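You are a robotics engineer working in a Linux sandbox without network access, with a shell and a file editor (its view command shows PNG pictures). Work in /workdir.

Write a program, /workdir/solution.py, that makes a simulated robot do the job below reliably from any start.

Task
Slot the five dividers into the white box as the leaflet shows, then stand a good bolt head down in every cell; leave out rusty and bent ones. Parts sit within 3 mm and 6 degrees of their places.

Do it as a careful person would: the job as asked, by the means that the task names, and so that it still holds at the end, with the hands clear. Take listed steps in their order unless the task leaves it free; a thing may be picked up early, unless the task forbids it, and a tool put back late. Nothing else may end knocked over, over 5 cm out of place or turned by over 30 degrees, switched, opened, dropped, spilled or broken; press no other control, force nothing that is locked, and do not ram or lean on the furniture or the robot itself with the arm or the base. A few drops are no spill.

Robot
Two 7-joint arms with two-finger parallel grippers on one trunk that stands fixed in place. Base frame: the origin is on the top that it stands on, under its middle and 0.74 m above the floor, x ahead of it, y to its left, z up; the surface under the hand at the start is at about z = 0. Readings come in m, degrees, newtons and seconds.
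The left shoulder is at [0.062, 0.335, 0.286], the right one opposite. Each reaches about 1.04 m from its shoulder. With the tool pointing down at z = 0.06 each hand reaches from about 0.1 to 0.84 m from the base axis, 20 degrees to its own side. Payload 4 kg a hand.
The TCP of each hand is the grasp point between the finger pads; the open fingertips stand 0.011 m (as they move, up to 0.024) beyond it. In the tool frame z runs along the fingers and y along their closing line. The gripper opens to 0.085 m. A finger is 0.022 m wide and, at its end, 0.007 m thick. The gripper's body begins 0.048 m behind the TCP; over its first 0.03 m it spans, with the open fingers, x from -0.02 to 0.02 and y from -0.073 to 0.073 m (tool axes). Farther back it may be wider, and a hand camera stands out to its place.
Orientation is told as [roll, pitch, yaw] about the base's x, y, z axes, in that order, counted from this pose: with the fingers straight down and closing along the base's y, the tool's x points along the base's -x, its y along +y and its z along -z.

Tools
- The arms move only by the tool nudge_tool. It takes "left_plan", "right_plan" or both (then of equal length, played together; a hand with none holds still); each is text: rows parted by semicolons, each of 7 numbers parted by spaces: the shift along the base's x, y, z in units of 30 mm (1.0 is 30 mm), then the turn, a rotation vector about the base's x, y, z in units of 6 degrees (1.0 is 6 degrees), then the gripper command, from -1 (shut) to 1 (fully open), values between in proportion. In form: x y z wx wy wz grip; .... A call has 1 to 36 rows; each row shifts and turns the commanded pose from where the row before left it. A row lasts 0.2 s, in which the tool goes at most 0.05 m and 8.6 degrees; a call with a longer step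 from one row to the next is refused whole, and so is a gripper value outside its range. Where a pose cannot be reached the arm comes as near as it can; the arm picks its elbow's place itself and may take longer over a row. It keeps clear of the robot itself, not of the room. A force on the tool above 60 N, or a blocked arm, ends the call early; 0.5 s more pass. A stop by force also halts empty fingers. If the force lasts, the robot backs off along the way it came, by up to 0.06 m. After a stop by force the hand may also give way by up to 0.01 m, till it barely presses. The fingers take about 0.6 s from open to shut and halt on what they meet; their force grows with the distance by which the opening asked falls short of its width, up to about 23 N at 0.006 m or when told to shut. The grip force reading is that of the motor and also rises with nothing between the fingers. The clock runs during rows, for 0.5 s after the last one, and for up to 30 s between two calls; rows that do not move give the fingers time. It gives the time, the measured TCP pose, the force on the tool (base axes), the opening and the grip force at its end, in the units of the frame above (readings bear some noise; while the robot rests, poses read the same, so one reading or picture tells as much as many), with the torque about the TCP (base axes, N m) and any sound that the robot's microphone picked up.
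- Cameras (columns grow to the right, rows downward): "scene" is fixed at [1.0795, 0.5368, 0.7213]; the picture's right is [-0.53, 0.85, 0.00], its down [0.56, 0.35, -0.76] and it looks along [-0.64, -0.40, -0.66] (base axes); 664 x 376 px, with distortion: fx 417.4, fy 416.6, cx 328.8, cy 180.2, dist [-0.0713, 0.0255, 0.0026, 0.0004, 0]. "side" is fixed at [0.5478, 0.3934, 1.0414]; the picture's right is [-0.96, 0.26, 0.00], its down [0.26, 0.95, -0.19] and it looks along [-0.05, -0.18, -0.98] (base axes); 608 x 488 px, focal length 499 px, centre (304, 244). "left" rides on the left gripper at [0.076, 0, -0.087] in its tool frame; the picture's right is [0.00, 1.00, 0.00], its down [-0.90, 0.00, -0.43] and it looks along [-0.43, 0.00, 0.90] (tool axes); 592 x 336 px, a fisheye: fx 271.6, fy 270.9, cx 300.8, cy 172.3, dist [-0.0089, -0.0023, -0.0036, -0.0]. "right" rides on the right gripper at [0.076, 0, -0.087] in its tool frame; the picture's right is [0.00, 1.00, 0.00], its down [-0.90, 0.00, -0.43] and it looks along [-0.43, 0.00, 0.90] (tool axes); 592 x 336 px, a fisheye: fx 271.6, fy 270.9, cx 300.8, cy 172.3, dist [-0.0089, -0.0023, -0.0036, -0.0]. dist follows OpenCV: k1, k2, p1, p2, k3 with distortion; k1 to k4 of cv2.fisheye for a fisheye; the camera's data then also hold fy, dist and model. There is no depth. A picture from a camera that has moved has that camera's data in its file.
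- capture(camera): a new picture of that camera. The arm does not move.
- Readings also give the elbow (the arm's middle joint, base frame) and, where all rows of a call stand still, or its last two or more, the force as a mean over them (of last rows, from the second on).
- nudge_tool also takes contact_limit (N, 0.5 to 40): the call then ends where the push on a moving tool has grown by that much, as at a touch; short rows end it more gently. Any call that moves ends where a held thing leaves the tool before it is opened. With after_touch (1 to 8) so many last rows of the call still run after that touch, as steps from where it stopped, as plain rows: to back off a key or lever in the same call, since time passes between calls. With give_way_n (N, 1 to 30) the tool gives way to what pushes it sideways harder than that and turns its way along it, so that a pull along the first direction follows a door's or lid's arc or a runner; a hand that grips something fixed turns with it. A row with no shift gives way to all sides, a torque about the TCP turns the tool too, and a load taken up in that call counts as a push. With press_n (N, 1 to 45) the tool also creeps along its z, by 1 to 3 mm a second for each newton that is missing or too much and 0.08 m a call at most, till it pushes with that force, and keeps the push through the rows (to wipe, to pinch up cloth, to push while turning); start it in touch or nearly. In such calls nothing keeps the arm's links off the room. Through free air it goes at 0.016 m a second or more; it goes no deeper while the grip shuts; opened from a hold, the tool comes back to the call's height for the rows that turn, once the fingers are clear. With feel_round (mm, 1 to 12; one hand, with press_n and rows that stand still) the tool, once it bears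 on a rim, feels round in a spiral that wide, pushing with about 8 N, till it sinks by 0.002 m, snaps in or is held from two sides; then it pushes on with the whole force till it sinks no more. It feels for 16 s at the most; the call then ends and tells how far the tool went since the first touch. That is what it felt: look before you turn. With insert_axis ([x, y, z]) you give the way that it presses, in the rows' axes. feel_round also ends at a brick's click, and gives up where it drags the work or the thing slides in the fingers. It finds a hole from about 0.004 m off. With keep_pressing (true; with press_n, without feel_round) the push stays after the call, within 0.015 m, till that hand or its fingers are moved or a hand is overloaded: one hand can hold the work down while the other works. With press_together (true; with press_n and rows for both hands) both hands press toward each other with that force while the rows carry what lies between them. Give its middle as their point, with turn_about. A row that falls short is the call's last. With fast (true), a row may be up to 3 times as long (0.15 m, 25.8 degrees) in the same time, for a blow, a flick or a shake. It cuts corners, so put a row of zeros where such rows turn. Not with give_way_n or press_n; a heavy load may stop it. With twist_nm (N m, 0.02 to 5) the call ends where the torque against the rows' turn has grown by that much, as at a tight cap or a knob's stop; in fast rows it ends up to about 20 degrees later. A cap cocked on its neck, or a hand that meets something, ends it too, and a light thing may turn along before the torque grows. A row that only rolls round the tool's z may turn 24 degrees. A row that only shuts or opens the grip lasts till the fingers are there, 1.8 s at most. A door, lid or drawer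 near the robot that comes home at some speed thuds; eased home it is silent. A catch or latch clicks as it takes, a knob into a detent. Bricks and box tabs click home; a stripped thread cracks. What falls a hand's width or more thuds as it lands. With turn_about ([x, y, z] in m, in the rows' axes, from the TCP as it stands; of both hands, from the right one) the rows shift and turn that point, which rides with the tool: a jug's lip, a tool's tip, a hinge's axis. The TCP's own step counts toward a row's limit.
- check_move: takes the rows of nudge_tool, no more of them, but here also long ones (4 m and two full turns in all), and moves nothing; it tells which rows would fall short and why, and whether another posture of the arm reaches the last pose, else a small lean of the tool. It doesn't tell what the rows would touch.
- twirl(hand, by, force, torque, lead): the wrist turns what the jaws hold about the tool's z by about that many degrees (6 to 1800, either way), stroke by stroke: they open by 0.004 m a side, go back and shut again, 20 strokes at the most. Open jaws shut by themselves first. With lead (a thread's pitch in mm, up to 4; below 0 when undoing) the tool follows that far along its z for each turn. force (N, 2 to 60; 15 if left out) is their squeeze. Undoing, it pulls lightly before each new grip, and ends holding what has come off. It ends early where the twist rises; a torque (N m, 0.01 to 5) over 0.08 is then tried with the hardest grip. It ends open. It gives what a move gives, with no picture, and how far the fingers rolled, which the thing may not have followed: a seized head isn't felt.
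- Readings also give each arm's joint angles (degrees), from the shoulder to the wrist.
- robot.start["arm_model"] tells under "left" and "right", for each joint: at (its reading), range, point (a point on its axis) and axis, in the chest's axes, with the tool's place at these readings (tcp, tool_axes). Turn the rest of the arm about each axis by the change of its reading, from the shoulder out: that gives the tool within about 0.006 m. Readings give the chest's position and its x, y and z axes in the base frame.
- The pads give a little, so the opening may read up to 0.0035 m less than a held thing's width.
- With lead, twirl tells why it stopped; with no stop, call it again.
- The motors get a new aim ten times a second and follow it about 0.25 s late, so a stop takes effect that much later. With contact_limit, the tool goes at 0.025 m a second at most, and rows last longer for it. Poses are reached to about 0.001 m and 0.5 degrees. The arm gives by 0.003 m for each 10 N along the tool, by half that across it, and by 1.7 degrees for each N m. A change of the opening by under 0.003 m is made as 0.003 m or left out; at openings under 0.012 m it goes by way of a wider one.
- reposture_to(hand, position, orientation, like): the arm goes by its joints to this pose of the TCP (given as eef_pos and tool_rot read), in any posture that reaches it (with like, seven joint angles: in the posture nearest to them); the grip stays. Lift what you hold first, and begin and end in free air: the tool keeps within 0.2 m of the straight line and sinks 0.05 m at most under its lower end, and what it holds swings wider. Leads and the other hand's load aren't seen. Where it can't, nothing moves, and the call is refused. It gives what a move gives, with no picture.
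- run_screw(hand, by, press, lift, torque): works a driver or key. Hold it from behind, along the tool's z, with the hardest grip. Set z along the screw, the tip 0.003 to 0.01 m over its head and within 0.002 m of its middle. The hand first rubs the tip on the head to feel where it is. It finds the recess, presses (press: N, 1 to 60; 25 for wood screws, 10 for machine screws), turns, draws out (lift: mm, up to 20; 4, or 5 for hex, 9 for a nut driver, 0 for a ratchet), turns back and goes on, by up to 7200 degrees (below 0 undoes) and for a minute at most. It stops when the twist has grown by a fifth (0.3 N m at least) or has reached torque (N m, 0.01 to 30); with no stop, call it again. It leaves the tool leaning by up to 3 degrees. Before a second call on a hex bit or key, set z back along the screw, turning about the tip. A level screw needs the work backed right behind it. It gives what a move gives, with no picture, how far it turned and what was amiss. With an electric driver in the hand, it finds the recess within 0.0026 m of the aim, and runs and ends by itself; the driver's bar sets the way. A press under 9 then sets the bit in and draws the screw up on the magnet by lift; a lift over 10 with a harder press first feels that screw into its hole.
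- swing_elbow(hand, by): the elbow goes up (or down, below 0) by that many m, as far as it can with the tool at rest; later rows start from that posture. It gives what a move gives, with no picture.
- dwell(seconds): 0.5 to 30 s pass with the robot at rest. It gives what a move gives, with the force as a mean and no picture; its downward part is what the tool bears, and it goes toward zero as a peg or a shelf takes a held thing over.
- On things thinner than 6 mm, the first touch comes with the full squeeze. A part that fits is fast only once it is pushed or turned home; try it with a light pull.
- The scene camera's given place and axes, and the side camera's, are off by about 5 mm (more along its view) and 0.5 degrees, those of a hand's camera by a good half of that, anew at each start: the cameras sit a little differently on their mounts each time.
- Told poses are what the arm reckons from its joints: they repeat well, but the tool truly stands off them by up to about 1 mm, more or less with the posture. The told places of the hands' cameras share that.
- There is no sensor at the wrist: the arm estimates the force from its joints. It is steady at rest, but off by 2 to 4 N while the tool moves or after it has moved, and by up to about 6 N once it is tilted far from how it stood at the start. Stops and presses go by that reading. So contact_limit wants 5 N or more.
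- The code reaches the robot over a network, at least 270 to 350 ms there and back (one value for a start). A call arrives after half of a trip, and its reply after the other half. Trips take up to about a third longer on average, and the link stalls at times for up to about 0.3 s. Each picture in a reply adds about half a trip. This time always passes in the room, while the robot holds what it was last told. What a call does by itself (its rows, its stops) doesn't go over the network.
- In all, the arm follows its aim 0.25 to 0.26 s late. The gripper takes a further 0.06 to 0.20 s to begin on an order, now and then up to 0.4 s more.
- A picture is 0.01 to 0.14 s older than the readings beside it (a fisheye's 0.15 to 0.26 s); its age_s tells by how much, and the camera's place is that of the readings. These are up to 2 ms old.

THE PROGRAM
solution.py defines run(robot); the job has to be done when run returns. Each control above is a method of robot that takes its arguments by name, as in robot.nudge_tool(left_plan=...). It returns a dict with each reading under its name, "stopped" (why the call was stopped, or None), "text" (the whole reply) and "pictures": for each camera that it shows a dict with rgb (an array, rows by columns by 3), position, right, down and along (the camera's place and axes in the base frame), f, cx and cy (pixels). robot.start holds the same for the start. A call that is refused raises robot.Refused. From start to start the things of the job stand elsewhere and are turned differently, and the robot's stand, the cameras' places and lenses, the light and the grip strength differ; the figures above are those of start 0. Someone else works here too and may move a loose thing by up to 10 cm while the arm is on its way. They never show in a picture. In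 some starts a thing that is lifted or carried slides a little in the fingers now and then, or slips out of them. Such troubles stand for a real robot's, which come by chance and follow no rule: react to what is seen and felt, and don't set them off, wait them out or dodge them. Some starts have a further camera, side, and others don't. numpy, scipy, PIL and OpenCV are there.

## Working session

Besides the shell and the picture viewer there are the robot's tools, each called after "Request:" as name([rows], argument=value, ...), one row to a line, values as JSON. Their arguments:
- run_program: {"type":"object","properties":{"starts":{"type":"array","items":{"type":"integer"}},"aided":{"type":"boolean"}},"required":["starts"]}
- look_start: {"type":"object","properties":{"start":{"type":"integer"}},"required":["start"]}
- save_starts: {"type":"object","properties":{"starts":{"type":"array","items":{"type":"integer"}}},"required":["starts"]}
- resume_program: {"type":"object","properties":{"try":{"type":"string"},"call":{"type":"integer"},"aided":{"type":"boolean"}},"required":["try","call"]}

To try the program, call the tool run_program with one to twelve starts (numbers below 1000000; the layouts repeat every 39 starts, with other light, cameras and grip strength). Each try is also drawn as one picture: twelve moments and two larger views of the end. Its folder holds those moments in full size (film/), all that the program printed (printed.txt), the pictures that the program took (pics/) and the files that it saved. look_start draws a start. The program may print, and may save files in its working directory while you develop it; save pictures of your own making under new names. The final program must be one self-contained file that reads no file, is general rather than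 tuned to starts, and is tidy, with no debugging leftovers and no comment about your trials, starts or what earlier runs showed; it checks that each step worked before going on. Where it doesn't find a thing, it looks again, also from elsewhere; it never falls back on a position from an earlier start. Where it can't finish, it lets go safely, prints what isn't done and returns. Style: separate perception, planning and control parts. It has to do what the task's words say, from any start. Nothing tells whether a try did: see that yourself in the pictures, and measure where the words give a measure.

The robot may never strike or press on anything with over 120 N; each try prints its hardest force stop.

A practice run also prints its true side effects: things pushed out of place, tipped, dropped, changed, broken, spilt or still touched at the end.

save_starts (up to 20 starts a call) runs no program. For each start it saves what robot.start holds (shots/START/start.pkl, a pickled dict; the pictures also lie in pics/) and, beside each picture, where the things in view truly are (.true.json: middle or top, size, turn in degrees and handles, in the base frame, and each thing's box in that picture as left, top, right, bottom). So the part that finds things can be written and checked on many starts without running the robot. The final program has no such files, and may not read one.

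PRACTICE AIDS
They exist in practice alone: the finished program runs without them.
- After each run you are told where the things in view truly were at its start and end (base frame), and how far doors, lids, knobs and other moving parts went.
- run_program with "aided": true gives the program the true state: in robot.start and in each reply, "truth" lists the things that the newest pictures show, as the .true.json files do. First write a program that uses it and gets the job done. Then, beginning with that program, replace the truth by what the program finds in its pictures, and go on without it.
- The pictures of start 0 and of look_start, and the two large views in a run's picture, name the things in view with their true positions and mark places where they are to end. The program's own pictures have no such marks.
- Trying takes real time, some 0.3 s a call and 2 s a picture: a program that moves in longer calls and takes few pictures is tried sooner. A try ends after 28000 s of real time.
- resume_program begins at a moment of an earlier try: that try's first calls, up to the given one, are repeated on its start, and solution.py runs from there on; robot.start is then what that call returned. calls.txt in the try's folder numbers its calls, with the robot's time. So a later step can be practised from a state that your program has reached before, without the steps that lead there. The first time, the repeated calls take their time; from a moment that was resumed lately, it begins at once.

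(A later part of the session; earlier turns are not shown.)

```bash
cd /workdir; cat src/p1*.py src/p2*.py
```

```text
# ======================================================================================
# Perception: pictures
# ======================================================================================

class View:
    """One picture and its camera. `mount` is the camera's error in its own axes (shift, turn);
    `tool` and `opening` tell of the hand that the camera rides on, if it does."""

    def __init__(self, picture, mount=None, tool=None, opening=FULL_OPENING):
        self.rgb = picture["rgb"].astype(np.float32)
        self.focal = np.array([picture["f"], picture.get("fy", picture["f"])])
        self.centre = np.array([picture["cx"], picture["cy"]])
        self.fisheye = picture.get("model") == "fisheye"
        self.dist = np.array(picture.get("dist", np.zeros(5)), float)
        self.told_position = np.array(picture["position"], float) if tool is None else tool.points(CAMERA_AT)
        u, _, vt = np.linalg.svd(np.array([picture[k] for k in ("right", "down", "along")], float).T)
        self.told_axes = u @ vt
        self.tool, self.opening = tool, opening
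        self.remount(np.zeros(6) if mount is None else mount)
        red, green, blue = np.moveaxis(self.rgb, 2, 0)
        self.channels = {
            "blue": blue,
            "log blue": 100 * np.log(blue + 20),
            "log warm": 100 * np.log((red + green) / 2 + 20),
            "steel": blue - 0.55 * red,
        }
        self.clear = self._clear_pixels()

    def remount(self, mount):
        self.position = self.told_position + self.told_axes @ mount[:3]
        self.axes = self.told_axes @ Rotation.from_rotvec(mount[3:]).as_matrix()

    def project(self, points):
        q = (np.asarray(points, float) - self.position) @ self.axes
        x, y, z, k = q[..., 0], q[..., 1], q[..., 2], self.dist
        if self.fisheye:
            r = np.hypot(x, y) + 1e-12
            t = np.minimum(np.arctan2(r, z), 1.5)
            gain = t * np.polyval([k[3], k[2], k[1], k[0], 1.0], t * t) / r
            u, v = x * gain, y * gain
        else:
            x, y = (np.clip(a / np.maximum(z, 1e-6), -1.5, 1.5) for a in (x, y))
            r2 = x * x + y * y
            gain = np.polyval([k[4], k[1], k[0], 1.0], r2)
            u = x * gain + 2 * k[2] * x * y + k[3] * (r2 + 2 * x * x)
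            v = y * gain + 2 * k[3] * x * y + k[2] * (r2 + 2 * y * y)
        return np.stack([u, v], -1) * self.focal + self.centre

    def silhouette(self, bodies, margin=0):
        """Mask of the pixels that convex bodies, each given by its corners, cover."""
        mask = np.zeros(self.rgb.shape[:2], np.uint8)
        for body in bodies:
            hull = cv2.convexHull(np.round(self.project(body) * 16).astype(np.int32))
            cv2.fillConvexPoly(mask, hull, 1, shift=4)
        if margin:
            mask = cv2.dilate(mask, cv2.getStructuringElement(cv2.MORPH_ELLIPSE, (2 * margin + 1,) * 2))
        return mask > 0

    def _clear_pixels(self):
        """Pixels that show the room: neither the black round a fisheye's disc nor the own fingers."""
        rows, cols = self.rgb.shape[:2]
        clear = np.zeros((rows, cols), bool)
        clear[2:-2, 2:-2] = True
        if self.fisheye:
            v, u = np.mgrid[:rows, :cols]
            clear &= np.hypot(u - self.centre[0], v - self.centre[1]) < 0.485 * cols
        if self.tool is not None:
            clear &= ~self.silhouette([self.tool.points(body) for body in hand_bodies(self.opening)], 3)
        return clear

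    def sample(self, image, pixels):
        return map_coordinates(image, [pixels[..., 1], pixels[..., 0]], order=1, cval=0.0, output=float)

    def sees(self, points, clear=None):
        clear = self.clear if clear is None else clear
        return self.sample(clear.astype(np.float32), self.project(points)) > 0.99

    def colours(self, points):
        pixels = self.project(points)
        return np.stack([self.sample(self.rgb[..., c], pixels) for c in range(3)], -1)

    def from_above(self, image, grid, z):
        """The image as it would look from straight above if all of it lay at height z."""
        pixels = self.project(np.dstack([grid, np.full(grid.shape[:2], z)])).astype(np.float32)
        return cv2.remap(image.astype(np.float32), pixels[..., 0], pixels[..., 1], cv2.INTER_LINEAR)


def fingertip_reach(opening):
    """How far the fingertips stand beyond the TCP; they swing back as they open."""
    link = 0.0571
    return FINGER_REACH - link + np.sqrt(link ** 2 - (opening / 2 - 0.005) ** 2)


def hand_bodies(opening):
    """Convex pieces that cover the fingers and the palm, in the tool frame."""
    tip, gap = fingertip_reach(opening), opening / 2
    bodies = [corners((-0.02, 0.022), (-0.04, 0.04), (-0.07, -0.056))]
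    for side in (-1, 1):
        end = corners((-0.011, 0.011), (side * gap, side * (gap + 0.008)), (tip,))
        root = corners((-0.011, 0.011), (side * gap, side * (gap + 0.016)), (tip - 0.038, tip - 0.02))
        knuckle = corners((-0.019, 0.019), (side * (gap + 0.002), side * (gap + 0.033)), (tip - 0.038,))
        palm = corners((-0.019, 0.019), (side * 0.004, side * 0.075), (-0.07,))
        bodies += [np.vstack([end, root]), np.vstack([knuckle, palm])]
    return bodies


# ======================================================================================
# Perception: finding outlines
# ======================================================================================

@dataclass
class Edges:
    """Points on a thing's edges: along which way each edge runs, and to which side it is brighter."""
    points: np.ndarray
    along: np.ndarray
    bright: np.ndarray
    channel: str

    def at(self, frame):
        return Edges(frame.points(self.points), frame.directions(self.along), frame.directions(self.bright),
                     self.channel)


def joined(pieces):
    return Edges(*(np.vstack([getattr(p, name) for p in pieces]) for name in ("points", "along", "bright")),
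                 pieces[0].channel)


def line(start, end, bright, channel, step):
    start, end = np.array(start, float), np.array(end, float)
    length = np.linalg.norm(end - start)
    count = max(1, round(length / step))
    share = (np.arange(count)[:, None] + 0.5) / count
    ones = np.ones((count, 1))
    return Edges(start + share * (end - start), ones * (end - start) / length, ones * bright, channel)


def rectangle(half, z, outward, channel, step, inset=0.0):
    """`outward` is 1 if the outside is the brighter side, -1 if the inside is."""
    (a, b), (ai, bi) = half, (half[0] - inset, half[1] - inset)
    sides = [line((-ai, s * b, z), (ai, s * b, z), (0, s * outward, 0), channel, step) for s in (-1, 1)]
    sides += [line((s * a, -bi, z), (s * a, bi, z), (s * outward, 0, 0), channel, step) for s in (-1, 1)]
    return joined(sides)


def circle(x, y, z, radius, outward, channel, count):
    angle = 2 * np.pi * np.arange(count) / count
    radial = np.stack([np.cos(angle), np.sin(angle), 0 * angle], 1)
    return Edges([x, y, z] + radius * radial, np.cross(UP, radial), outward * radial, channel)


def ground_grid(centre, half, step):
    xs, ys = (c + np.arange(-round(h / step), round(h / step) + 1) * step for c, h in zip(centre, half))
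    return np.dstack(np.meshgrid(xs, ys))


DIRECTIONS = 24
CROSS = cv2.getStructuringElement(cv2.MORPH_CROSS, (3, 3))


def edge_maps(view, grid, z, channel):
    """For each of DIRECTIONS ways, how clearly the plane at height z grows brighter that way (0..1)."""
    image = view.from_above(cv2.GaussianBlur(view.channels[channel], (0, 0), 0.6), grid, z)
    seen = cv2.erode(view.from_above(view.clear, grid, z), np.ones((3, 3))) > 0.99
    gx, gy = (cv2.Sobel(image, cv2.CV_32F, dx, 1 - dx) / 4 for dx in (1, 0))
    size = np.hypot(gx, gy) + 1e-3
    weight = seen * size ** 2 / (size ** 2 + 18 ** 2)
    maps = []
    for angle in 2 * np.pi * np.arange(DIRECTIONS) / DIRECTIONS:
        cosine = np.maximum((gx * np.cos(angle) + gy * np.sin(angle)) / size, 0)
        maps.append(cv2.dilate((weight * cosine ** 8).astype(np.float32), CROSS))
    return maps


def match_outline(view, outline, centre, half, step, yaws):
    """How well a list of level Edges fits at each yaw and at each place of a grid (0..1)."""
    pad = int(max(np.linalg.norm(e.points[:, :2], axis=1).max() for e in outline) / step) + 2
    grid = ground_grid(centre, np.add(half, pad * step), step)
    rows, cols = grid.shape[0] - 2 * pad, grid.shape[1] - 2 * pad
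    score = np.zeros((len(yaws), rows, cols), np.float32)
    for edges in outline:
        maps = edge_maps(view, grid, edges.points[0, 2], edges.channel)
        for layer, yaw in zip(score, yaws):
            turned = edges.at(level((0, 0, yaw)))
            ways = np.arctan2(turned.bright[:, 1], turned.bright[:, 0]) * DIRECTIONS / (2 * np.pi)
            total = np.zeros_like(layer)
            for (i, j), way in zip(np.round(turned.points[:, :2] / step).astype(int) + pad, ways):
                total += maps[round(way) % DIRECTIONS][j:j + rows, i:i + cols]
            layer += total / (len(ways) * len(outline))
    return score, grid[pad:-pad, pad:-pad]


def rough_outline(name):
    """A coarse outline of the box, the rack or the tray; all three look the same after half a turn."""
    if name == "box":
        return [rectangle(np.subtract(RIM_INNER, 0.001), RIM_Z, 1, "log blue", 0.014, 0.004),
                rectangle(np.add(RIM_OUTER, 0.001), RIM_Z, -1, "log blue", 0.014, 0.004)]
    if name == "rack":
        top, reach = PLATE_Z + DIVIDER_HEIGHT, DIVIDER_LENGTH["short"] / 2
        sides = [line((-reach, y + s * 0.0025, top), (reach, y + s * 0.0025, top), (0, -s, 0), "log warm", 0.025)
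                 for y in RACK_PITCH * np.arange(-2, 3) for s in (-1, 1)]
        return [rectangle(RACK_HALF, RACK_Z / 2, 1, "log warm", 0.016), joined(sides)]
    tips = [circle(x, y, PLATE_Z + BOLT_LENGTH, SHANK_RADIUS, -1, "log blue", 4) for x, y in POCKETS]
    return [rectangle(TRAY_HALF, TRAY_Z / 2, 1, "log warm", 0.016), joined(tips)]


def find_roughly(name, views, centre, half, step, taken=()):
    """The best place (x, y, yaw) for a thing, away from the `taken` places, and how well it fits there."""
    yaws = deg(np.arange(0, 180, 3))
    slack = 2 * round(0.007 / step) + 1
    votes, best = 0.0, 0.0
    for view in views:
        score, grid = match_outline(view, rough_outline(name), centre, half, step, yaws)
        loose = maximum_filter(score, (3, slack, slack), mode=("wrap", "nearest", "nearest"))
        votes = votes + loose ** 4 + 0.3 * score ** 4
        best = np.maximum(best, loose)
    for other in taken:
        votes[:, np.linalg.norm(grid - other[:2], axis=2) < 0.145] = 0
    k, j, i = np.unravel_index(votes.argmax(), votes.shape)
    return np.array([*grid[j, i], yaws[k]]), float(best[k, j, i])


# ======================================================================================
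# Perception: fitting shapes to a fraction of a pixel
# ======================================================================================

LEAST_STEP = {"blue": 10.0, "log blue": 7.0, "log warm": 5.0, "steel": 4.0}


def trace_edges(view, edges, usable, reach, clear=None):
    """Look across each expected edge point for the real edge, up to `reach` pixels away.
    Gives the pixels found, the directions looked in, and which points were in sight and found."""
    pixels = view.project(edges.points)
    along = view.project(edges.points + 1e-3 * edges.along) - pixels
    along /= np.linalg.norm(along, axis=1, keepdims=True) + 1e-12
    across = along[:, ::-1] * [-1, 1]
    brighter = view.project(edges.points + 1e-3 * edges.bright) - pixels
    across *= np.sign((brighter * across).sum(1, keepdims=True))
    steps = np.arange(-reach - 1.5, reach + 1.51, 0.25)
    lines = pixels[:, None] + steps[None, :, None] * across[:, None]
    image = view.channels[edges.channel]
    profile = np.mean([view.sample(image, lines + k * along[:, None]) for k in (-1, 0, 1)], 0)
    slope = 4 * gaussian_filter1d(profile, 2.0, axis=1, order=1, mode="nearest")
    open_air = view.sample((view.clear if clear is None else clear).astype(np.float32), lines) > 0.99
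    peak = (slope[:, 1:-1] >= slope[:, :-2]) & (slope[:, 1:-1] > slope[:, 2:]) & open_air[:, 1:-1]
    merit = peak * slope[:, 1:-1] * (np.abs(steps[1:-1]) <= reach) / (1 + (steps[1:-1] / reach) ** 2)
    rows, best = np.arange(len(pixels)), merit.argmax(1) + 1
    low, top, high = (slope[rows, best + k] for k in (-1, 0, 1))
    offset = steps[best] + 0.125 * np.clip((high - low) / (2 * top - low - high + 1e-9), -1, 1)
    in_sight = usable & open_air[:, np.abs(steps) <= 1.5].all(1)
    found = in_sight & (merit.max(1) > 0) & (top > LEAST_STEP[edges.channel])
    return pixels + offset[:, None] * across, across, in_sight, found


@dataclass
class Fit:
    values: np.ndarray
    shares: np.ndarray
    counts: np.ndarray

    @property
    def share(self):
        """The share of the edge points in sight that lie on real edges."""
        return float(self.shares @ self.counts / max(self.counts.sum(), 1))


def fit_shape(views, shape, guess, spread, reaches, clears=None):
    """Adjust the values of `shape(values, view)`, a list of (Edges, usable), to the pictures.
    `spread` is how far each value may be off its guess; `reaches` narrow the search, in pixels."""
    guess, spread = np.array(guess, float), np.array(spread, float)
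    clears = clears or [None] * len(views)
    values = guess.copy()

    def trace(reach):
        return [[trace_edges(view, edges, usable, reach, clear) for edges, usable in shape(values, view)]
                for view, clear in zip(views, clears)]

    def misses(trial, traces):
        return [[((view.project(edges.points) - pixels) * across).sum(1)
                 for (edges, _), (pixels, across, _, _) in zip(shape(trial, view), traced)]
                for view, traced in zip(views, traces)]

    for reach in reaches:
        traces = trace(reach)
        found = np.concatenate([t[3] for traced in traces for t in traced])

        def flat(trial):
            return np.concatenate([m for per_view in misses(trial, traces) for m in per_view])[found]

        miss = flat(values)
        jacobian = np.stack([(flat(values + 0.01 * step) - miss) / 0.01 for step in np.diag(spread)], 1)
        shift, drift = np.zeros(len(values)), (values - guess) / spread
        for tolerance in np.geomspace(reach, max(0.4, reach / 8), 8):
            weight = 1 / (1 + ((miss + jacobian @ shift) / tolerance) ** 2) ** 2
            shift = -np.linalg.solve(jacobian.T @ (weight[:, None] * jacobian) + np.eye(len(values)),
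                                     jacobian.T @ (weight * miss) + drift)
        values = values + shift * spread
    traces = trace(2.0)
    hits = np.sum([[(t[3] & (np.abs(m) < 1.0)).sum() for t, m in zip(traced, per_view)]
                   for traced, per_view in zip(traces, misses(values, traces))], 0)
    counts = np.sum([[t[2].sum() for t in traced] for traced in traces], 0)
    return Fit(values, hits / np.maximum(counts, 1), counts)


def edge_strength(view, edges, clear=None):
    """How much brighter the picture is on the bright side of each edge point (-1..1, 0 if hidden)."""
    pixels = view.project(edges.points)
    across = view.project(edges.points + 1e-3 * edges.bright) - pixels
    across *= 1.3 / (np.linalg.norm(across, axis=-1, keepdims=True) + 1e-12)
    image = view.channels[edges.channel]
    step = view.sample(image, pixels + across) - view.sample(image, pixels - across)
    return np.tanh(step / (6 * LEAST_STEP[edges.channel])) * view.sees(edges.points, clear)


def best_guess(view, shape, guesses, clear=None, penalty=0.0):
    """Of many guesses, one a row, the one whose edges lie best on those of the picture."""
    merit = np.mean([(edge_strength(view, edges, clear) * usable).sum(-1) / np.maximum(usable.sum(-1), 1)
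                     for edges, usable in shape(guesses, view)], 0)
    return guesses[np.argmax(merit - penalty)]


def everywhere(edges):
    return edges, np.ones(edges.points.shape[:-1], bool)


def facing(view, edges, outward=1):
    """How far the camera stands on the outer side of each edge point."""
    return outward * ((view.position - edges.points) * edges.bright).sum(1)


RIM_EDGES = (rectangle(RIM_INNER, RIM_Z, 1, "blue", 0.004, 0.004),
             rectangle(RIM_OUTER, RIM_Z, -1, "blue", 0.004, 0.004))


def box_shape(values, view):
    """The white rim. Its outer edge counts only where the white wall below it is out of sight."""
    inner, outer = (edges.at(level(values)) for edges in RIM_EDGES)
    return [everywhere(inner), (outer, facing(view, outer, -1) < -0.003)]


def plate_shape(half, height, values, view):
    """A dark plate against the table: its foot on the near sides, its top on the far sides."""
    top, foot = (rectangle(half, z, 1, "log warm", 0.006, 0.004).at(level(values)) for z in (height, 0.0))
    return [(top, facing(view, top) < 0), (foot, facing(view, foot) > 0)]


def fit_box(views, guess, reaches=(8, 4, 2)):
    return fit_shape(views, box_shape, guess, (0.01, 0.01, 0.1), reaches)


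def calibrate_mount(views, box):
    """The hand camera's error on its mount, from pictures of the box's rim taken all round."""
    def shape(values, view):
        view.remount(values[3:])
        return box_shape(values[:3], view)

    spread = [0.02, 0.02, 0.1] + [0.003] * 3 + [0.006] * 3
    fit = fit_shape(views, shape, [*box, 0, 0, 0, 0, 0, 0], spread, (16, 12, 6, 3, 2, 2))
    for view in views:
        view.remount(fit.values[3:])
    return fit
```

```bash
cd /workdir; cat src/p3*.py
```

```text
def fit_rack(views, guess, reaches=(16, 10, 5, 2)):
    def shape(values, view):
        return plate_shape(RACK_HALF, RACK_Z, values, view)
    return fit_shape(views, shape, guess, (0.01, 0.01, 0.1), reaches)


POCKET_EDGES = joined([circle(x, y, TRAY_Z, POCKET_RADIUS, 1, "log warm", 12) for x, y in POCKETS])


def fit_tray(views, guess, reaches=(16, 10, 5)):
    def shape(values, view):
        return plate_shape(TRAY_HALF, TRAY_Z, values, view) + [everywhere(POCKET_EDGES.at(level(values)))]

    rough = fit_shape(views, lambda values, view: shape(values, view)[:2], guess, (0.01, 0.01, 0.1), reaches)
    return fit_shape(views, shape, rough.values, (0.003, 0.003, 0.03), (3, 2))


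# ======================================================================================
# Perception: dividers
# ======================================================================================

def top_spans(kind):
    """The stretches of a divider's light top edge; the long one's is broken by its slots."""
    end = DIVIDER_LENGTH[kind] / 2 - CHAMFER[0]
    slots = np.array([-CELL_PITCH, 0.0, CELL_PITCH] if kind == "long" else [])
    return list(zip([-end, *slots + SLOT_MOUTH], [*slots - SLOT_MOUTH, end]))


def top_edges(kind):
    half = DIVIDER_THICKNESS / 2
    return joined([line((a + 0.003, s * half, 0), (b - 0.003, s * half, 0), (0, -s, 0), "log warm", 0.004)
                   for a, b in top_spans(kind) for s in (-1, 1)])


TOP_EDGES = {kind: top_edges(kind) for kind in DIVIDER_LENGTH}


def fit_divider_line(views, part):
    """The divider, shifted sideways and turned onto its top edge in the pictures, and the fit's share."""
    def frame(values):
        return part.frame @ level((0.0, *values))

    fit = fit_shape(views, lambda values, view: [everywhere(TOP_EDGES[part.kind].at(frame(values)))],
                    (0, 0), (0.003, 0.02), (4, 2))
    return Part(part.kind, frame(fit.values)), fit.share


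def ridge_profile(views, frame, xs):
    """How clearly a light, thin top edge shows at each x along a frame's x axis (0..1)."""
    total, count = 0.0, 1e-6
    for view in views:
        left, middle, right = (frame.points(np.c_[xs, np.full((len(xs), 2), (y, 0))]) for y in (-0.003, 0, 0.003))
        light = [view.sample(view.channels["log warm"], view.project(p)) for p in (left, middle, right)]
        ridge = np.mean([np.tanh(np.maximum(light[1] - light[k], 0) / 25) for k in (0, 2)], 0)
        total, count = total + ridge * view.sees(middle), count + view.sees(middle)
    return total / count


def find_racked_dividers(views, rack):
    xs, found = np.arange(-0.11, 0.11, 0.0005), []
    for k in range(-2, 3):
        slot = level(rack) @ level((0, k * RACK_PITCH, 0), PLATE_Z + DIVIDER_HEIGHT)
        slot = fit_divider_line(views, Part("short", slot))[0].frame
        ridge = ridge_profile(views, slot, xs) - 0.35
        merit, kind, shift = max(
            (sum(ridge[(xs > a + shift) & (xs < b + shift)].sum() for a, b in top_spans(kind)), kind, shift)
            for kind in DIVIDER_LENGTH for shift in np.arange(-0.03, 0.0301, 0.0005))
        if merit > 35:
            found.append(Part(kind, slot @ level((shift, 0, 0))))
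    return found


def find_seated_divider(view, goal):
    """The divider in the grooves of `goal`, however high or askew it sits there, or None.
    The camera has to look at its face."""
    def frame(values):
        return goal.frame @ Frame(values[..., :1] * UP, rotation("y", values[..., 1]))

    def shape(values, view):
        return [everywhere(TOP_EDGES[goal.kind].at(frame(values)))]

    guesses = combinations(np.arange(0, 0.05, 0.001), deg(np.arange(-20, 20.1, 1.0)))
    guesses = guesses[np.abs(np.sin(guesses[:, 1])) * DIVIDER_LENGTH[goal.kind] / 2 <= guesses[:, 0] + 0.002]
    guess = best_guess(view, shape, guesses, penalty=0.1 * (guesses[:, 0] > 0.002))
    fit = fit_shape([view], shape, guess, (0.003, 0.03), (2, 2))
    return Part(goal.kind, frame(fit.values)) if fit.share > 0.45 else None


def divider_marks(kind, toward):
    """Where the light changes along a held divider; the camera is on its `toward` (1 or -1) end."""
    marks = [(DIVIDER_LENGTH[kind] / 2, CHAMFER[1] - DIVIDER_HEIGHT, -1)]
    if kind == "long":
        (far, far_slot), *_, (near_slot, near) = top_spans(kind)
        marks += [(near, 0, -1), (near_slot, 0, 1), (far_slot, 0, -1), (far, 0, 1)]
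    return joined([line((toward * x, -0.0005, z), (toward * x, 0.0005, z), (toward * bright, 0, 0), "log warm", 0.0005)
                   for x, z, bright in marks])


# ======================================================================================
# Perception: bolts
# ======================================================================================

HEAD_EDGES = rectangle(HEAD_HALF, HEAD_HEIGHT - BOLT_LENGTH, -1, "steel", 0.0015, 0.001)


def bolt_shape(frame, view):
    """The head's top face, the shank's two flanks and the far rim of the tip, as the camera sees them."""
    eye = frame.inverse().points(view.position[None])
    toward = eye * [1, 1, 0] / np.linalg.norm(eye[..., :2], axis=-1, keepdims=True)
    side = np.cross(UP, toward)
    head, sight = HEAD_EDGES.points, eye - HEAD_EDGES.points
    nearest = -(head * sight)[..., :2].sum(-1) / ((sight[..., :2] ** 2).sum(-1) + 1e-12)
    passing = head + np.clip(nearest, 0, -head[:, 2] / sight[..., 2])[..., None] * sight
    in_sight = np.linalg.norm(passing[..., :2], axis=-1) > SHANK_RADIUS + 0.001
    sign, depth = combinations((-1, 1), np.arange(0.004, 0.046, 0.003)).T[..., None]
    flanks = Edges(sign * SHANK_RADIUS * side - depth * UP, UP[None], -sign * side, "steel")
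    angle = np.linspace(-1, 1, 9)[:, None]
    radial = np.sin(angle) * side - np.cos(angle) * toward
    tip = Edges(TIP_RADIUS * radial, np.cross(UP, radial), -radial, "steel")
    return [(HEAD_EDGES.at(frame), in_sight), everywhere(flanks.at(frame)), everywhere(tip.at(frame))]


def standing_frame(place, values):
    """A bolt's frame; the values are its head's x, y and yaw in the frame `place`, and its lean about x and y."""
    lean = rotation("x", values[..., 3]) @ rotation("y", values[..., 4])
    foot = Frame(values[..., :3] * [1, 1, 0] - BOLT_LENGTH * UP, lean @ rotation("z", values[..., 2]))
    return place @ foot @ Frame(BOLT_LENGTH * UP, np.eye(3))


def fit_standing_bolt(view, place, shifts, leans, clear):
    """The bolt that stands within the given shifts and leans of the frame `place`, and the fit."""
    def shape(values, view):
        return bolt_shape(standing_frame(place, values), view)

    guess = best_guess(view, lambda values, view: shape(values, view)[:1],
                       combinations(*shifts, deg(np.arange(-90, 90, 6)), [0], [0]), clear)
    guesses = combinations(*guess[:3, None], leans, leans)
    guess = best_guess(view, lambda values, view: shape(values, view)[1:], guesses,
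                       penalty=0.15 * guesses[:, 3:].any(1))
    fit = fit_shape([view], shape, guess, (0.003, 0.003, 0.15, 0.007, 0.007), (3, 2, 2), [clear])
    return Part("bolt", standing_frame(place, fit.values)), fit


def find_pocketed_bolt(view, bolt, others):
    """A close look at a bolt in the tray, among the `others` that may stand in the way; None if it isn't there."""
    def distance(part):
        return np.linalg.norm((part.top - view.position)[:2])

    ring = circle(0, 0, 0, SHANK_RADIUS, 1, "steel", 8).points
    shank = np.vstack([ring, ring + (HEAD_HEIGHT - BOLT_LENGTH) * UP])
    nearer = [other.frame.points(shank) for other in others if distance(other) < distance(bolt) - 0.005]
    shifts = [np.linspace(-0.002, 0.002, 5)] * 2
    found, fit = fit_standing_bolt(view, bolt.frame, shifts, [0], view.clear & ~view.silhouette(nearer, 1))
    return found if fit.shares[0] > 0.5 and fit.share > 0.5 and not is_rusty([view], found) else None


def find_seated_bolt(view, goal):
    """The bolt in the cell of `goal`, or None. The camera has to look nearly straight down into the cell."""
    span = (-CELL_HALF, CELL_HALF)
    mouth = goal.frame.points(corners(span, span, (DIVIDER_HEIGHT - BOLT_LENGTH,)))
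    shifts = np.arange(-0.003, 0.0031, 0.001), np.arange(-0.009, 0.0091, 0.001)
    found, fit = fit_standing_bolt(view, goal.frame, shifts, deg(np.arange(-21, 22, 3)),
                                   view.clear & view.silhouette([mouth], 1))
    return found if fit.shares[0] > 0.35 and not is_rusty([view], found) else None


def is_rusty(views, bolt):
    """Bright steel is about as blue as it is red; rust, and the wood behind a missing bolt, are far less blue."""
    points = bolt.frame.points(-np.linspace(0, 0.5, 12)[:, None] * BOLT_LENGTH * UP)
    colours = np.vstack([view.colours(points)[view.sees(points)] for view in views])
    return not len(colours) or np.median((colours[:, 2] + 5) / (colours[:, 0] + 5)) < 0.78


def is_bent(views, bolt):
    """Whether the views agree on a bright disc, the tip, anywhere but upright over the head."""
    grid = ground_grid(bolt.top[:2], (0.026, 0.026), 0.001)
    radius = np.hypot(*np.mgrid[-8:9, -8:9])
    disc, ring = (radius <= 4.5).astype(np.float32), ((radius >= 6.5) & (radius <= 8)).astype(np.float32)
    bright = np.min([view.from_above(view.channels["blue"], grid, bolt.top[2]) for view in views], 0)
    inner, outer = (cv2.filter2D(bright, -1, k / k.sum()) for k in (disc, ring))
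    merit = (inner - 0.3 * outer)[6:-6, 6:-6]
    tip = grid[6:-6, 6:-6][np.unravel_index(merit.argmax(), merit.shape)]
    return np.linalg.norm(tip - bolt.top[:2]) > 0.005


def pocket_places(tray):
    """A bolt as it would stand in each pocket."""
    return [Part("bolt", level(tray) @ level((x, y, 0), PLATE_Z + BOLT_LENGTH)) for x, y in POCKETS]


def views_of_tip(views, bolt):
    around = bolt.frame.points(corners((-0.012, 0.012), (-0.012, 0.012), (0,)))
    return [view for view in views if view.sees(around).all()]


# ======================================================================================
# Perception: a part between the fingers
# ======================================================================================

def slid(grasp, slide):
    """A held part's frame in the tool's after it has slid: along the tool's x, y and z, then swung
    about the closing line, then twisted about its own upright."""
    swing = Frame(PINCH_AT + slide[..., :3], rotation("y", slide[..., 3])) @ Frame(-PINCH_AT, np.eye(3))
    return swing @ grasp @ Frame(np.zeros(3), rotation("z", slide[..., 4]))


def find_slide(view, kind, grasp):
    """How far a part has slid between the fingers since it was gripped as `grasp`."""
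    clear = np.ones_like(view.clear)
    toward = np.sign(grasp.inverse().points(CAMERA_AT))

    def shape(slide, view):
        frame = view.tool @ slid(grasp, slide)
        if kind != "bolt":
            return [everywhere(divider_marks(kind, toward[0]).at(frame))]
        (x, y), (head, _, tip) = HEAD_HALF, bolt_shape(frame, view)
        foot = line((0.001 - x, toward[1] * y, -BOLT_LENGTH), (x - 0.001, toward[1] * y, -BOLT_LENGTH),
                    (0, -toward[1], 0), "steel", 0.0015)
        return [head, everywhere(foot.at(frame)), tip]

    if kind == "bolt":
        guesses = combinations(np.arange(-0.004, 0.0041, 0.001), [0], [0, 0.003, 0.005, 0.007, 0.009, 0.011],
                               deg([0, -3, 3, -5, 5, -7, 7, -9, 9, -11, 11]), deg(np.arange(-24, 25, 4)))
    else:
        guesses = combinations(np.arange(-0.008, 0.0081, 0.0005), [0], np.arange(-0.001, 0.0121, 0.001),
                               deg([0, -2, 2, -3, 3, -4, 4, -6, 6, -8, 8]), [0])
    unlikely = np.abs(guesses) @ [20, 0, 8, 0.5, 0.05] + 0.2 * (guesses[:, 3] != 0) + 0.04 * (guesses[:, 2] > 0.002)
    guess = best_guess(view, shape, guesses, clear, unlikely)
    if kind != "bolt":
        return guess
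    return fit_shape([view], shape, guess, (0.001, 0.0005, 0.0001, deg(0.05), deg(6)), (2, 2), [clear]).values
```

```bash
cd /workdir; cat src/p4*.py src/p5*.py; cat dev/build.sh dev/dbg.py
```

```text
# ======================================================================================
# Planning
# ======================================================================================

HIGH_Z = 0.38
CARRY_Z = {"long": 0.085, "short": 0.085, "bolt": 0.102}
WRIST_TO_TCP = 0.31
WRIST_RANGE = (0.262, 0.714)
PITCHES = deg([0, 5, -5, 10, -10, 15, -15, 20, -20, 25, -25, 30, -30])


def raised(pose, height):
    return pose + [0, 0, height, 0, 0, 0]


def glide(start, end, step):
    """Poses, one a row, that lead from start to end and ease in and out."""
    change = end - start
    rows = max(np.linalg.norm(change[:3]) / step, np.abs(change[3:]).sum() / deg(8))
    weights = np.ones(max(1, int(np.ceil(rows - 0.01))))
    if rows > 1.5:
        weights = np.r_[0.5, weights[1:], 0.5]
    return [start + share * change for share in np.cumsum(weights) / weights.sum()]


def hand_yaw(part):
    """The fingers close on a divider's faces, and on a bolt's shank in line with its head."""
    return part.frame.yaw + (np.pi / 2 if part.kind == "bolt" else 0.0)


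def gripping_pose(part, pitch, near_yaw):
    """The pose that grips a part by its top, with the hand leaning by `pitch` about its closing line."""
    pose = np.array([0, 0, 0, 0, pitch, near_yaw + wrap(hand_yaw(part) - near_yaw, np.pi)])
    pose[:3] = part.frame.points(-GRIP_DEPTH / 2 * UP) - tool_frame(pose).points(PINCH_AT)
    return pose


def placing_pose(goal, grasp, near_yaw):
    """The pose that brings a part, held as `grasp`, to its goal; of the two ways round, the one near `near_yaw`."""
    poses = []
    for flip in (0.0, np.pi):
        tool = goal.frame @ level((0, 0, flip)) @ grasp.inverse()
        roll, pitch, yaw = Rotation.from_matrix(tool.axes @ TOOL_DOWN).as_euler("xyz")
        poses.append(np.r_[tool.origin, roll, pitch, near_yaw + wrap(yaw - near_yaw)])
    return min(poses, key=lambda pose: abs(pose[5] - near_yaw))


def carry_lift(part):
    """How far a part has to rise to pass over everything in the row."""
    return max(CARRY_Z[part.kind] - (part.top[2] - HEIGHT[part.kind]), 0.02)


def misfit(part, goal):
    """How far a part is from its goal: its worst point's distance, and the angle."""
    relative = goal.frame.inverse() @ part.frame
    relative = relative @ level((0, 0, wrap(relative.yaw, np.pi) - relative.yaw))
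    half = DIVIDER_LENGTH.get(part.kind, 0.0) / 2
    points = corners((-half, half), (0,), (0, -HEIGHT[part.kind]))
    return (np.linalg.norm(relative.points(points) - points, axis=1).max(),
            Rotation.from_matrix(relative.axes).magnitude())


class Reach:
    """Where an arm can hold its hand with the fingers pointing more or less down."""

    def __init__(self, shoulder):
        self.shoulder = shoulder

    def bearing(self, point):
        return np.arctan2(point[1] - self.shoulder[1], point[0] - self.shoulder[0])

    def easy_yaw(self, point, yaw=None):
        """The yaw with the wrist in the middle of its range, or the one in line with `yaw` nearest to it."""
        middle = self.bearing(point) - np.pi
        return middle if yaw is None else middle + wrap(yaw - middle, np.pi)

    def margin(self, pose):
        distance = np.linalg.norm(tool_frame(pose).points(-WRIST_TO_TCP * UP) - self.shoulder)
        return min(distance - WRIST_RANGE[0], WRIST_RANGE[1] - distance)

    def nearest(self, pose):
        """The pose, shifted toward or away from the shoulder as far as it takes to reach it."""
        outward = np.r_[rotation("z", self.bearing(pose))[:, 0], 0, 0, 0]
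        shifts = sorted(np.arange(-0.5, 0.3, 0.005), key=abs)
        return next((pose + s * outward for s in shifts if self.margin(pose + s * outward) >= 0), pose)

    def rest(self):
        point = self.shoulder + [0.32, 0.06 * np.sign(self.shoulder[1]), 0.0]
        return np.array([point[0], point[1], HIGH_Z, 0, 0, self.easy_yaw(point)])

    def viewpoint(self, point, yaw, height, slant=deg(16)):
        """The pose that shows a point from `height` above it, `slant` off the vertical. Where that
        is out of reach, the nearest one that is not."""
        ideal = point + height * (UP - np.tan(slant) * rotation("z", yaw)[:, 0])
        pose = np.r_[0, 0, 0, 0, 0, yaw].astype(float)
        pose[:3] = ideal - tool_frame(pose).points(CAMERA_AT)
        return self.nearest(pose)

    def grip(self, part, pitch):
        """The pose that grips a part, and by what margin the arm reaches it and can lift from it."""
        easy = self.easy_yaw(part.top, hand_yaw(part))
        yaws = [easy] + [y for y in (easy - np.pi, easy + np.pi) if abs(y - self.easy_yaw(part.top)) < deg(125)]
        poses = [gripping_pose(part, pitch, yaw) for yaw in yaws]
        margins = [min(self.margin(pose), self.margin(raised(pose, carry_lift(part)))) for pose in poses]
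        best = np.argmax(np.minimum(margins, 0))
        return poses[best], margins[best]

    def transfer(self, part, goal):
        """What it costs this arm to bring a part to its goal, and the two poses."""
        options = []
        for pitch in PITCHES:
            (pick, pick_margin), (place, place_margin) = self.grip(part, pitch), self.grip(goal, pitch)
            shortfall = max(0.0, -pick_margin, -place_margin)
            options.append((abs(pitch) + (1 + 100 * shortfall if shortfall else 0), pick, place))
            if not shortfall:
                break
        return min(options, key=lambda option: option[0])


# ======================================================================================
# Control: one arm
# ======================================================================================

class Trouble(Exception):
    """A step did not work."""


class Arm:
    """Moves one hand through poses (x, y, z, roll, pitch, yaw) and takes its pictures."""

    def __init__(self, robot, name):
        self.robot, self.name = robot, name
        model = robot.start["arm_model"][name]
        self.reach = Reach(np.add(robot.start["chest position"], model["point"][1]))
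        self.sense = np.sign(model["axis"][0][2])
        self.reading = robot.start
        self.aim = self.pose
        self.opening = FULL_OPENING
        self.mount = np.zeros(6)
        self.calibrated = False

    @property
    def pose(self):
        return np.r_[self.reading[self.name + "_eef_pos"], deg(self.reading[self.name + "_tool_rot"])]

    @property
    def width(self):
        return self.reading[self.name + "_grip_width"]

    @property
    def force(self):
        return np.array(self.reading[self.name + "_wrist_force"])

    def view_of(self, picture):
        return View(picture, self.mount, (self.pose[:3], tool_axes(self.pose), self.width))

    def look(self):
        return self.view_of(self.robot.capture(camera=self.name)["pictures"][self.name])

    def _row(self, start, end):
        spin = Rotation.from_matrix(tool_axes(end) @ tool_axes(start).T).as_rotvec(degrees=True)
        numbers = [*(end[:3] - start[:3]) / 0.03, *spin / 6, 2 * self.opening / FULL_OPENING - 1]
        return " ".join(f"{n:.4f}" for n in numbers)

    def _send(self, rows, **options):
        for first in range(0, len(rows), 36):
            plan = {self.name + "_plan": ";".join(rows[first:first + 36])}
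            self.reading = self.robot.nudge_tool(**plan, **options)
            if self.reading["stopped"]:
                break
        return self.reading["stopped"]

    def _rebase(self):
        """Take the measured pose as the one that the next rows start from."""
        pose = self.pose
        pose[3:] = self.aim[3:] + wrap(pose[3:] - self.aim[3:])
        self.aim = pose

    def miss(self, target=None):
        difference = (self.aim if target is None else target) - self.pose
        return np.r_[difference[:3], wrap(difference[3:])]

    def move(self, *targets, step=0.04, rest=1, opening=None, **options):
        """Go through the targets. Gives why the arm stopped early, or None."""
        if opening is not None:
            self.opening = opening
        poses = [self.aim]
        for target in targets:
            poses += glide(poses[-1], np.array(target, float), step)
        poses += [poses[-1]] * rest
        stopped = self._send([self._row(a, b) for a, b in zip(poses, poses[1:])], **options)
        self.aim = poses[-1]
        if stopped:
            self.aim = min(poses, key=lambda p: np.linalg.norm(self.miss(p) * [1, 1, 1, 0.1, 0.1, 0.1]))
            self._rebase()
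        elif np.linalg.norm(self.miss()[:3]) > 0.004 or np.abs(self.miss()[3:]).max() > deg(2):
            self._rebase()
        return stopped

    def settle(self, tolerance=0.0006):
        """Take out what friction leaves between the aim and the measured pose."""
        for _ in range(3):
            miss = self.miss()
            if np.linalg.norm(miss[:2]) < tolerance and np.abs(miss[3:]).max() < deg(0.45):
                return
            self._send([self._row(self.aim - 0.7 * miss, self.aim), self._row(self.aim, self.aim)])

    def grip(self, opening):
        self.opening = opening
        self._send([self._row(self.aim, self.aim)] * 2)

    def unfold(self):
        """Go to the resting pose with the elbow up and the wrist in the middle of its range."""
        self.move(np.r_[self.aim[:2], max(self.aim[2], HIGH_Z), self.aim[3:]])
        rest = self.reach.rest()
        like = [self.sense * np.degrees(self.reach.bearing(rest)), 10, 0, 85, 0, 85, 0]
        self.reading = self.robot.reposture_to(hand=self.name, position=rest[:3].tolist(),
                                               orientation=np.degrees(wrap(rest[3:])).tolist(), like=like)
        self.aim = rest
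        self._rebase()


#!/bin/bash
cd /workdir/src; cat p[0-9]*.py > ../dev/sol.py


# ---- development only
import pickle as _pickle, time as _time
class _Tap:
    def __init__(s, robot):
        s._r = robot; s.start = robot.start; s.log = [('start', {}, robot.start)]
    def __getattr__(s, n):
        f = getattr(s._r, n)
        if not callable(f) or n == 'Refused': return f
        def call(**k):
            out = f(**k); s.log.append((n, k, out)); return out
        return call
_run = run
def run(robot):
    tap = _Tap(robot)
    try:
        _run(tap)
    finally:
        _pickle.dump(tap.log, open('log.pkl', 'wb'))
```

```bash
cd /workdir; cat dev/x_first.py; cat dev/logs.py
```

```text
GRIP_DEPTH = {"long": 0.014, "short": 0.014, "bolt": 0.015}
def hold(part, yaw, pitch, lift=0.0):
    pose = np.array([0, 0, 0, 0, pitch, yaw], float)
    d = GRIP_DEPTH[part.kind]
    pose[:3] = np.r_[part.pose[:2], part.top - d / 2 + lift] + (d / 2 - FINGER_REACH) * tool_axes(pose)[:, 2]
    return pose
def raised(p, h): return p + [0, 0, h, 0, 0, 0]
def best_hold(reach, part, pitch, lift):
    off = np.pi / 2 if part.kind == 'bolt' else 0
    y = reach.easy_yaw(part.pose, part.pose[2] + off); mid = reach.easy_yaw(part.pose)
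    c = [hold(part, y, pitch)] + [hold(part, a, pitch) for a in (y - np.pi, y + np.pi) if abs(a - mid) < deg(125)]
    m = [min(reach.margin(p), reach.margin(raised(p, lift))) for p in c]
    k = next((i for i in range(len(c)) if m[i] >= 0), int(np.argmax(m)))
    return c[k], m[k]
def plan(arms, cur, part, seat):
    best = None
    for pitch in deg([0, 5, -5, 10, -10, 15, -15, 20, -20] if part.kind != 'bolt' else [0]):
        for a in sorted(arms, key=lambda a: a is not cur):
            (p, m), (q, n) = (best_hold(a.reach, t, pitch, 0.08) for t in (part, seat))
            if min(m, n) >= 0: return a, pitch
            if best is None or min(m, n) > best[0]: best = (min(m, n), a, pitch)
    return best[1:]
LOG = open('log.txt', 'w')
def say(*a):
    print(*[np.round(x, 4) if isinstance(x, (np.ndarray, float)) else x for x in a], file=LOG, flush=True)
MM=np.array([1e3,1e3,1e3,57.3,57.3,57.3]); M3=np.array([1e3,1e3,57.3])
def run(robot):
    np.set_printoptions(suppress=True,linewidth=200)
    arms={n:Arm(robot,n) for n in('left','right')}
    views=[arms[c].view_of(p) if c in arms else View(p) for c,p in robot.start['pictures'].items() if c!='side']
    f={}
    for n in('box','tray','rack'):
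        f[n],q=find_roughly(n,views,(0.5,0),(0.4,0.45),0.003,list(f.values()))
    for a in arms.values(): a.unfold()
    st={'a':None}
    def go(*p,**k):
        a=st['a']; s=a.move(*p,**k)
        if s: say('STOP',s,a.pose,a.force,a.width,'call',len(robot.log)-1); a.look(); robot.capture(camera='scene')
        return s
    def use(a):
        if st['a'] is a: return a
        if st['a']:
            b=st['a']; p=b.aim.copy(); p[2]=HIGH_Z; b.move(b.reach.nearest(p),b.reach.rest())
        st['a']=a
        b=np.r_[f['box'][:2],RIM_Z]; vs=[]
        go(a.reach.viewpoint(b,a.reach.easy_yaw(b,f['box'][2]+np.pi/2),HIGH_Z+0.087-RIM_Z))
        if a.calibrated: return a
        for psi,h in((-110,0.18),(-40,0.25),(40,0.16),(110,0.2)):
            go(a.reach.viewpoint(b,a.reach.easy_yaw(b)+deg(psi),h),rest=2); vs.append(a.look())
        fit=calibrate_mount(vs,f['box']); a.mount=fit.values[3:]; f['box']=fit.values[:3]; a.calibrated=True
        say(a.name,'cal',fit.values,fit.shares)
        return a
    def pair(point,yaw,h):
        a=st['a']; vs=[]
        for y in sorted([a.reach.easy_yaw(point,yaw+d) for d in (0,np.pi/2)],key=lambda y:abs(y-a.aim[5])):
            go(a.reach.viewpoint(point,y,h),rest=2); vs.append(a.look())
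        return vs
    a=use(min(arms.values(),key=lambda a:max(np.linalg.norm(f[n][:2]-a.reach.shoulder[:2]) for n in('box','rack'))))
    vs=pair(np.r_[f['rack'][:2],0.06],f['rack'][2],0.19)
    fit=fit_rack(vs,f['rack']); f['rack']=fit.values; say('rack',fit.values,fit.shares)
    parts=[find_divider(vs,s,0.06) for s in rack_slots(f['rack'])]; say(parts)
    def seat(kind,x,y,yaw,top): return Part(kind,np.r_[placed(f['box'],(x,y,0))[:2],f['box'][2]+yaw],top)
    def deliver(a,spec,pitch,rise,release):
        p,_=best_hold(a.reach,seat(*spec),pitch,0.08)
        go(raised(p,rise),rest=2); v=a.look()
        if a.width<0.0015: say('EMPTY'); return
        fit=fit_box([v],f['box'],(6,3,2)); say(' box',(fit.values-f['box'])*M3,fit.shares,fit.counts,'w',a.width,'call',len(robot.log)-1)
        f['box']=fit.values
        q=hold(seat(*spec),a.aim[5]+wrap(seat(*spec).pose[2]+(np.pi/2 if spec[0]=='bolt' else 0)-a.aim[5],np.pi),pitch)
        go(raised(q,0.054),step=0.02); m=a.miss()*MM; a.settle(); say(' over',m.round(1),(a.miss()*MM).round(1),a.force)
        s=go(raised(q,0.0),step=0.01,contact_limit=10); say(' down',(a.miss(q)*MM).round(1),a.force,a.width)
        a.grip(release); say(' open',a.width,a.force)
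        go(raised(q,0.075),rest=2); a.look()
    for spec in [('long',0,y,0,0.062) for y in(-0.0165,0.0165)]+[('short',x,0,np.pi/2,0.062) for x in(0,-0.033,0.033)]:
        part=next(p for p in parts if p and p.kind==spec[0]); parts=[p for p in parts if p is not part]
        a,pitch=plan(arms.values(),a,part,seat(*spec)); use(a)
        p,m=best_hold(a.reach,part,pitch,0.08); say(spec,a.name,np.degrees(pitch),m)
        go(raised(p,0.075),rest=2,opening=0.025); v=a.look()
        n=find_divider([v],part.pose,0.06); say(' seen',None if n is None else (n.kind,((n.pose-part.pose)*M3).round(1)),'call',len(robot.log)-1)
        go(raised(p,0.02)); a.settle()
        go(p,step=0.01,contact_limit=10); say(' at',(a.miss(p)*MM).round(1),a.force)
        a.grip(0); say(' grip',a.width,a.reading[a.name+'_finger_force'],a.force,(a.miss(p)*MM).round(1))
        go(raised(p,0.02),raised(p,0.075),step=0.02,rest=0); say(' up',a.width,a.force)
        deliver(a,spec,pitch,0.072,0.014)
    go(raised(a.aim,0.03))
    b=min(arms.values(),key=lambda a:max(0,abs(np.linalg.norm(f['tray'][:2]-a.reach.shoulder[:2])-0.47)-0.2*(a is st['a']))); a=use(b)
    vs=pair(np.r_[f['tray'][:2],0.05],f['tray'][2],0.24)
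    fit=fit_tray(vs,f['tray']); f['tray']=fit.values; say('tray',fit.values,fit.shares)
    P=[placed(f['tray'],(*p,0)) for p in POCKETS]
    good=[p for p in P if greyness(vs,p,0.012)>0.8 and np.linalg.norm(tip_offset(vs,p,0.012))<0.005]; say('good',len(good))
    cells=[(x,y) for x in(-0.0495,-0.0165,0.0165,0.0495) for y in(-0.033,0,0.033)]
    good.sort(key=lambda p:np.linalg.norm(p[:2]-f['box'][:2])); cells.sort(key=lambda c:-np.linalg.norm(placed(f['box'],(*c,0))[:2]-f['tray'][:2]))
    for g,c in zip(good,cells):
        spec=('bolt',*c,0,0.082); part=Part('bolt',np.r_[g[:2],f['tray'][2]],0.08)
        a,pitch=plan(arms.values(),a,part,seat(*spec)); use(a)
        p,m=best_hold(a.reach,part,pitch,0.08); say(spec,a.name,m)
        go(raised(p,0.075),raised(p,0.036),rest=2,opening=0.03); v=a.look()
        fit=fit_bolt([v],g,0.012,P); say(' seen',(fit.values[:2]-g[:2])*1e3,np.degrees(wrap(fit.values[2]-f['tray'][2],np.pi)),fit.values[3:]*1e3,fit.shares,'call',len(robot.log)-1)
        P=[q for q in P if q is not g]
        part=Part('bolt',fit.values[:3],0.08); p=hold(part,a.aim[5]+wrap(part.pose[2]+np.pi/2-a.aim[5],np.pi),0)
        go(raised(p,0.02)); a.settle()
        go(p,step=0.01,contact_limit=10); say(' at',(a.miss(p)*MM).round(1),a.force)
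        a.grip(0); say(' grip',a.width,a.reading[a.name+'_finger_force'],a.force,(a.miss(p)*MM).round(1))
        go(raised(p,0.02),raised(p,0.083),step=0.02,rest=0); say(' up',a.width,a.force)
        deliver(a,spec,pitch,0.082,0.022)
    pair(np.r_[f['box'][:2],0.06],f['box'][2],0.2)
    p=a.aim.copy(); p[2]=HIGH_Z; a.move(a.reach.nearest(p),a.reach.rest())
import pickle,numpy as np,cv2,glob
import sol as S
from cam import save
def load(run):
    return pickle.load(open(glob.glob(f'/workdir/runs/{run}/log.pkl')[0],'rb'))
def shots(log):
    """list of (call index, camera, picture, pose6, width)"""
    out=[];last={'left':log[0][2],'right':log[0][2]}
    for i,(n,k,r) in enumerate(log):
        if n=='capture':
            c=k['camera']
            if c in last:
                q=last[c]; out.append((i,c,r['pictures'][c],np.r_[q[c+'_eef_pos'],np.radians(q[c+'_tool_rot'])],q[c+'_grip_width']))
            else: out.append((i,c,r['pictures'][c],None,None))
        elif 'left_eef_pos' in r: last={'left':r,'right':r}
    return out
def view(sh,mount=None):
    i,c,p,pose,w=sh
    return S.View(p) if pose is None else S.View(p,mount,S.tool_frame(pose),w)
def draw(v,shape=None,sc=2,clear=None,crop=None):
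    im=v.rgb.copy(); cl=v.clear if clear is None else clear
    im[~cl]=im[~cl]*0.6+np.array([0,0,90])
    im=cv2.resize(im.clip(0,255).astype(np.uint8),None,fx=sc,fy=sc,interpolation=cv2.INTER_CUBIC)
    for e,u in shape or []:
        px,ac,sight,found=S.trace_edges(v,e,u,2.0,clear); p=v.project(e.points)
        hit=found&(np.abs(((p-px)*ac).sum(1))<1)
        for q,s,h in zip(p,sight,hit):
            if s: cv2.circle(im,tuple(np.round(((q+.5)*sc-.5)*4).astype(int)),4,(0,255,0) if h else (255,0,0),-1,shift=2)
    if crop is not None:
        c=((v.project(np.array(crop[0]))+.5)*sc).astype(int); h=crop[1]*sc
        im=cv2.copyMakeBorder(im,h,h,h,h,0)[max(0,c[1]):c[1]+2*h,max(0,c[0]):c[0]+2*h]
    return im
def survey(run):
    sh=shots(load(run)); out=[]; 
    def cal(part):
        vs=[view(s) for s in part]; c=np.mean([v.hand[0][:2] for v in vs],0)
        b,q=S.find_roughly('box',vs[:2],c,(0.06,0.06),0.003)
        return S.calibrate_mount(vs,b).values
    x=cal(sh[1:5]); d={'box':x[:3],'high':view(sh[0],x[3:]),'rack':[view(s,x[3:]) for s in sh[5:7]]}
    if len(sh)>12: x=cal(sh[8:12])
    d['tray']=[view(s,x[3:]) for s in sh[-5:-3]]; d['bolt']=[view(s,x[3:]) for s in sh[-3:]]
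    return d

def calls(run,tag):
    import re
    return [int(re.search(r'call (\d+)',l).group(1)) for l in open(f'/workdir/runs/{run}/log.txt') if l.startswith(tag)]
def mounts(run,L=None):
    """calibrated mounts per arm from the first four pictures of each"""
    sh=shots(L or load(run)); out={}
    for l in open(f'/workdir/runs/{run}/log.txt'):
        if ' cal [' in l:
            c=l.split()[0]; x=np.array(l.split('[')[1].split(']')[0].split(),float)
            out[c]=S.calibrate_mount([view(s) for s in sh if s[1]==c][:4],x[:3]).values
    return out
def dots(im,v,pts,sc,col=(0,255,0)):
    for q in v.project(pts): cv2.circle(im,tuple(np.round(((q+.5)*sc-.5)*4).astype(int)),4,col,-1,shift=2)
def big(v,sc): return cv2.resize(v.rgb.clip(0,255).astype(np.uint8),None,fx=sc,fy=sc,interpolation=cv2.INTER_CUBIC)
```

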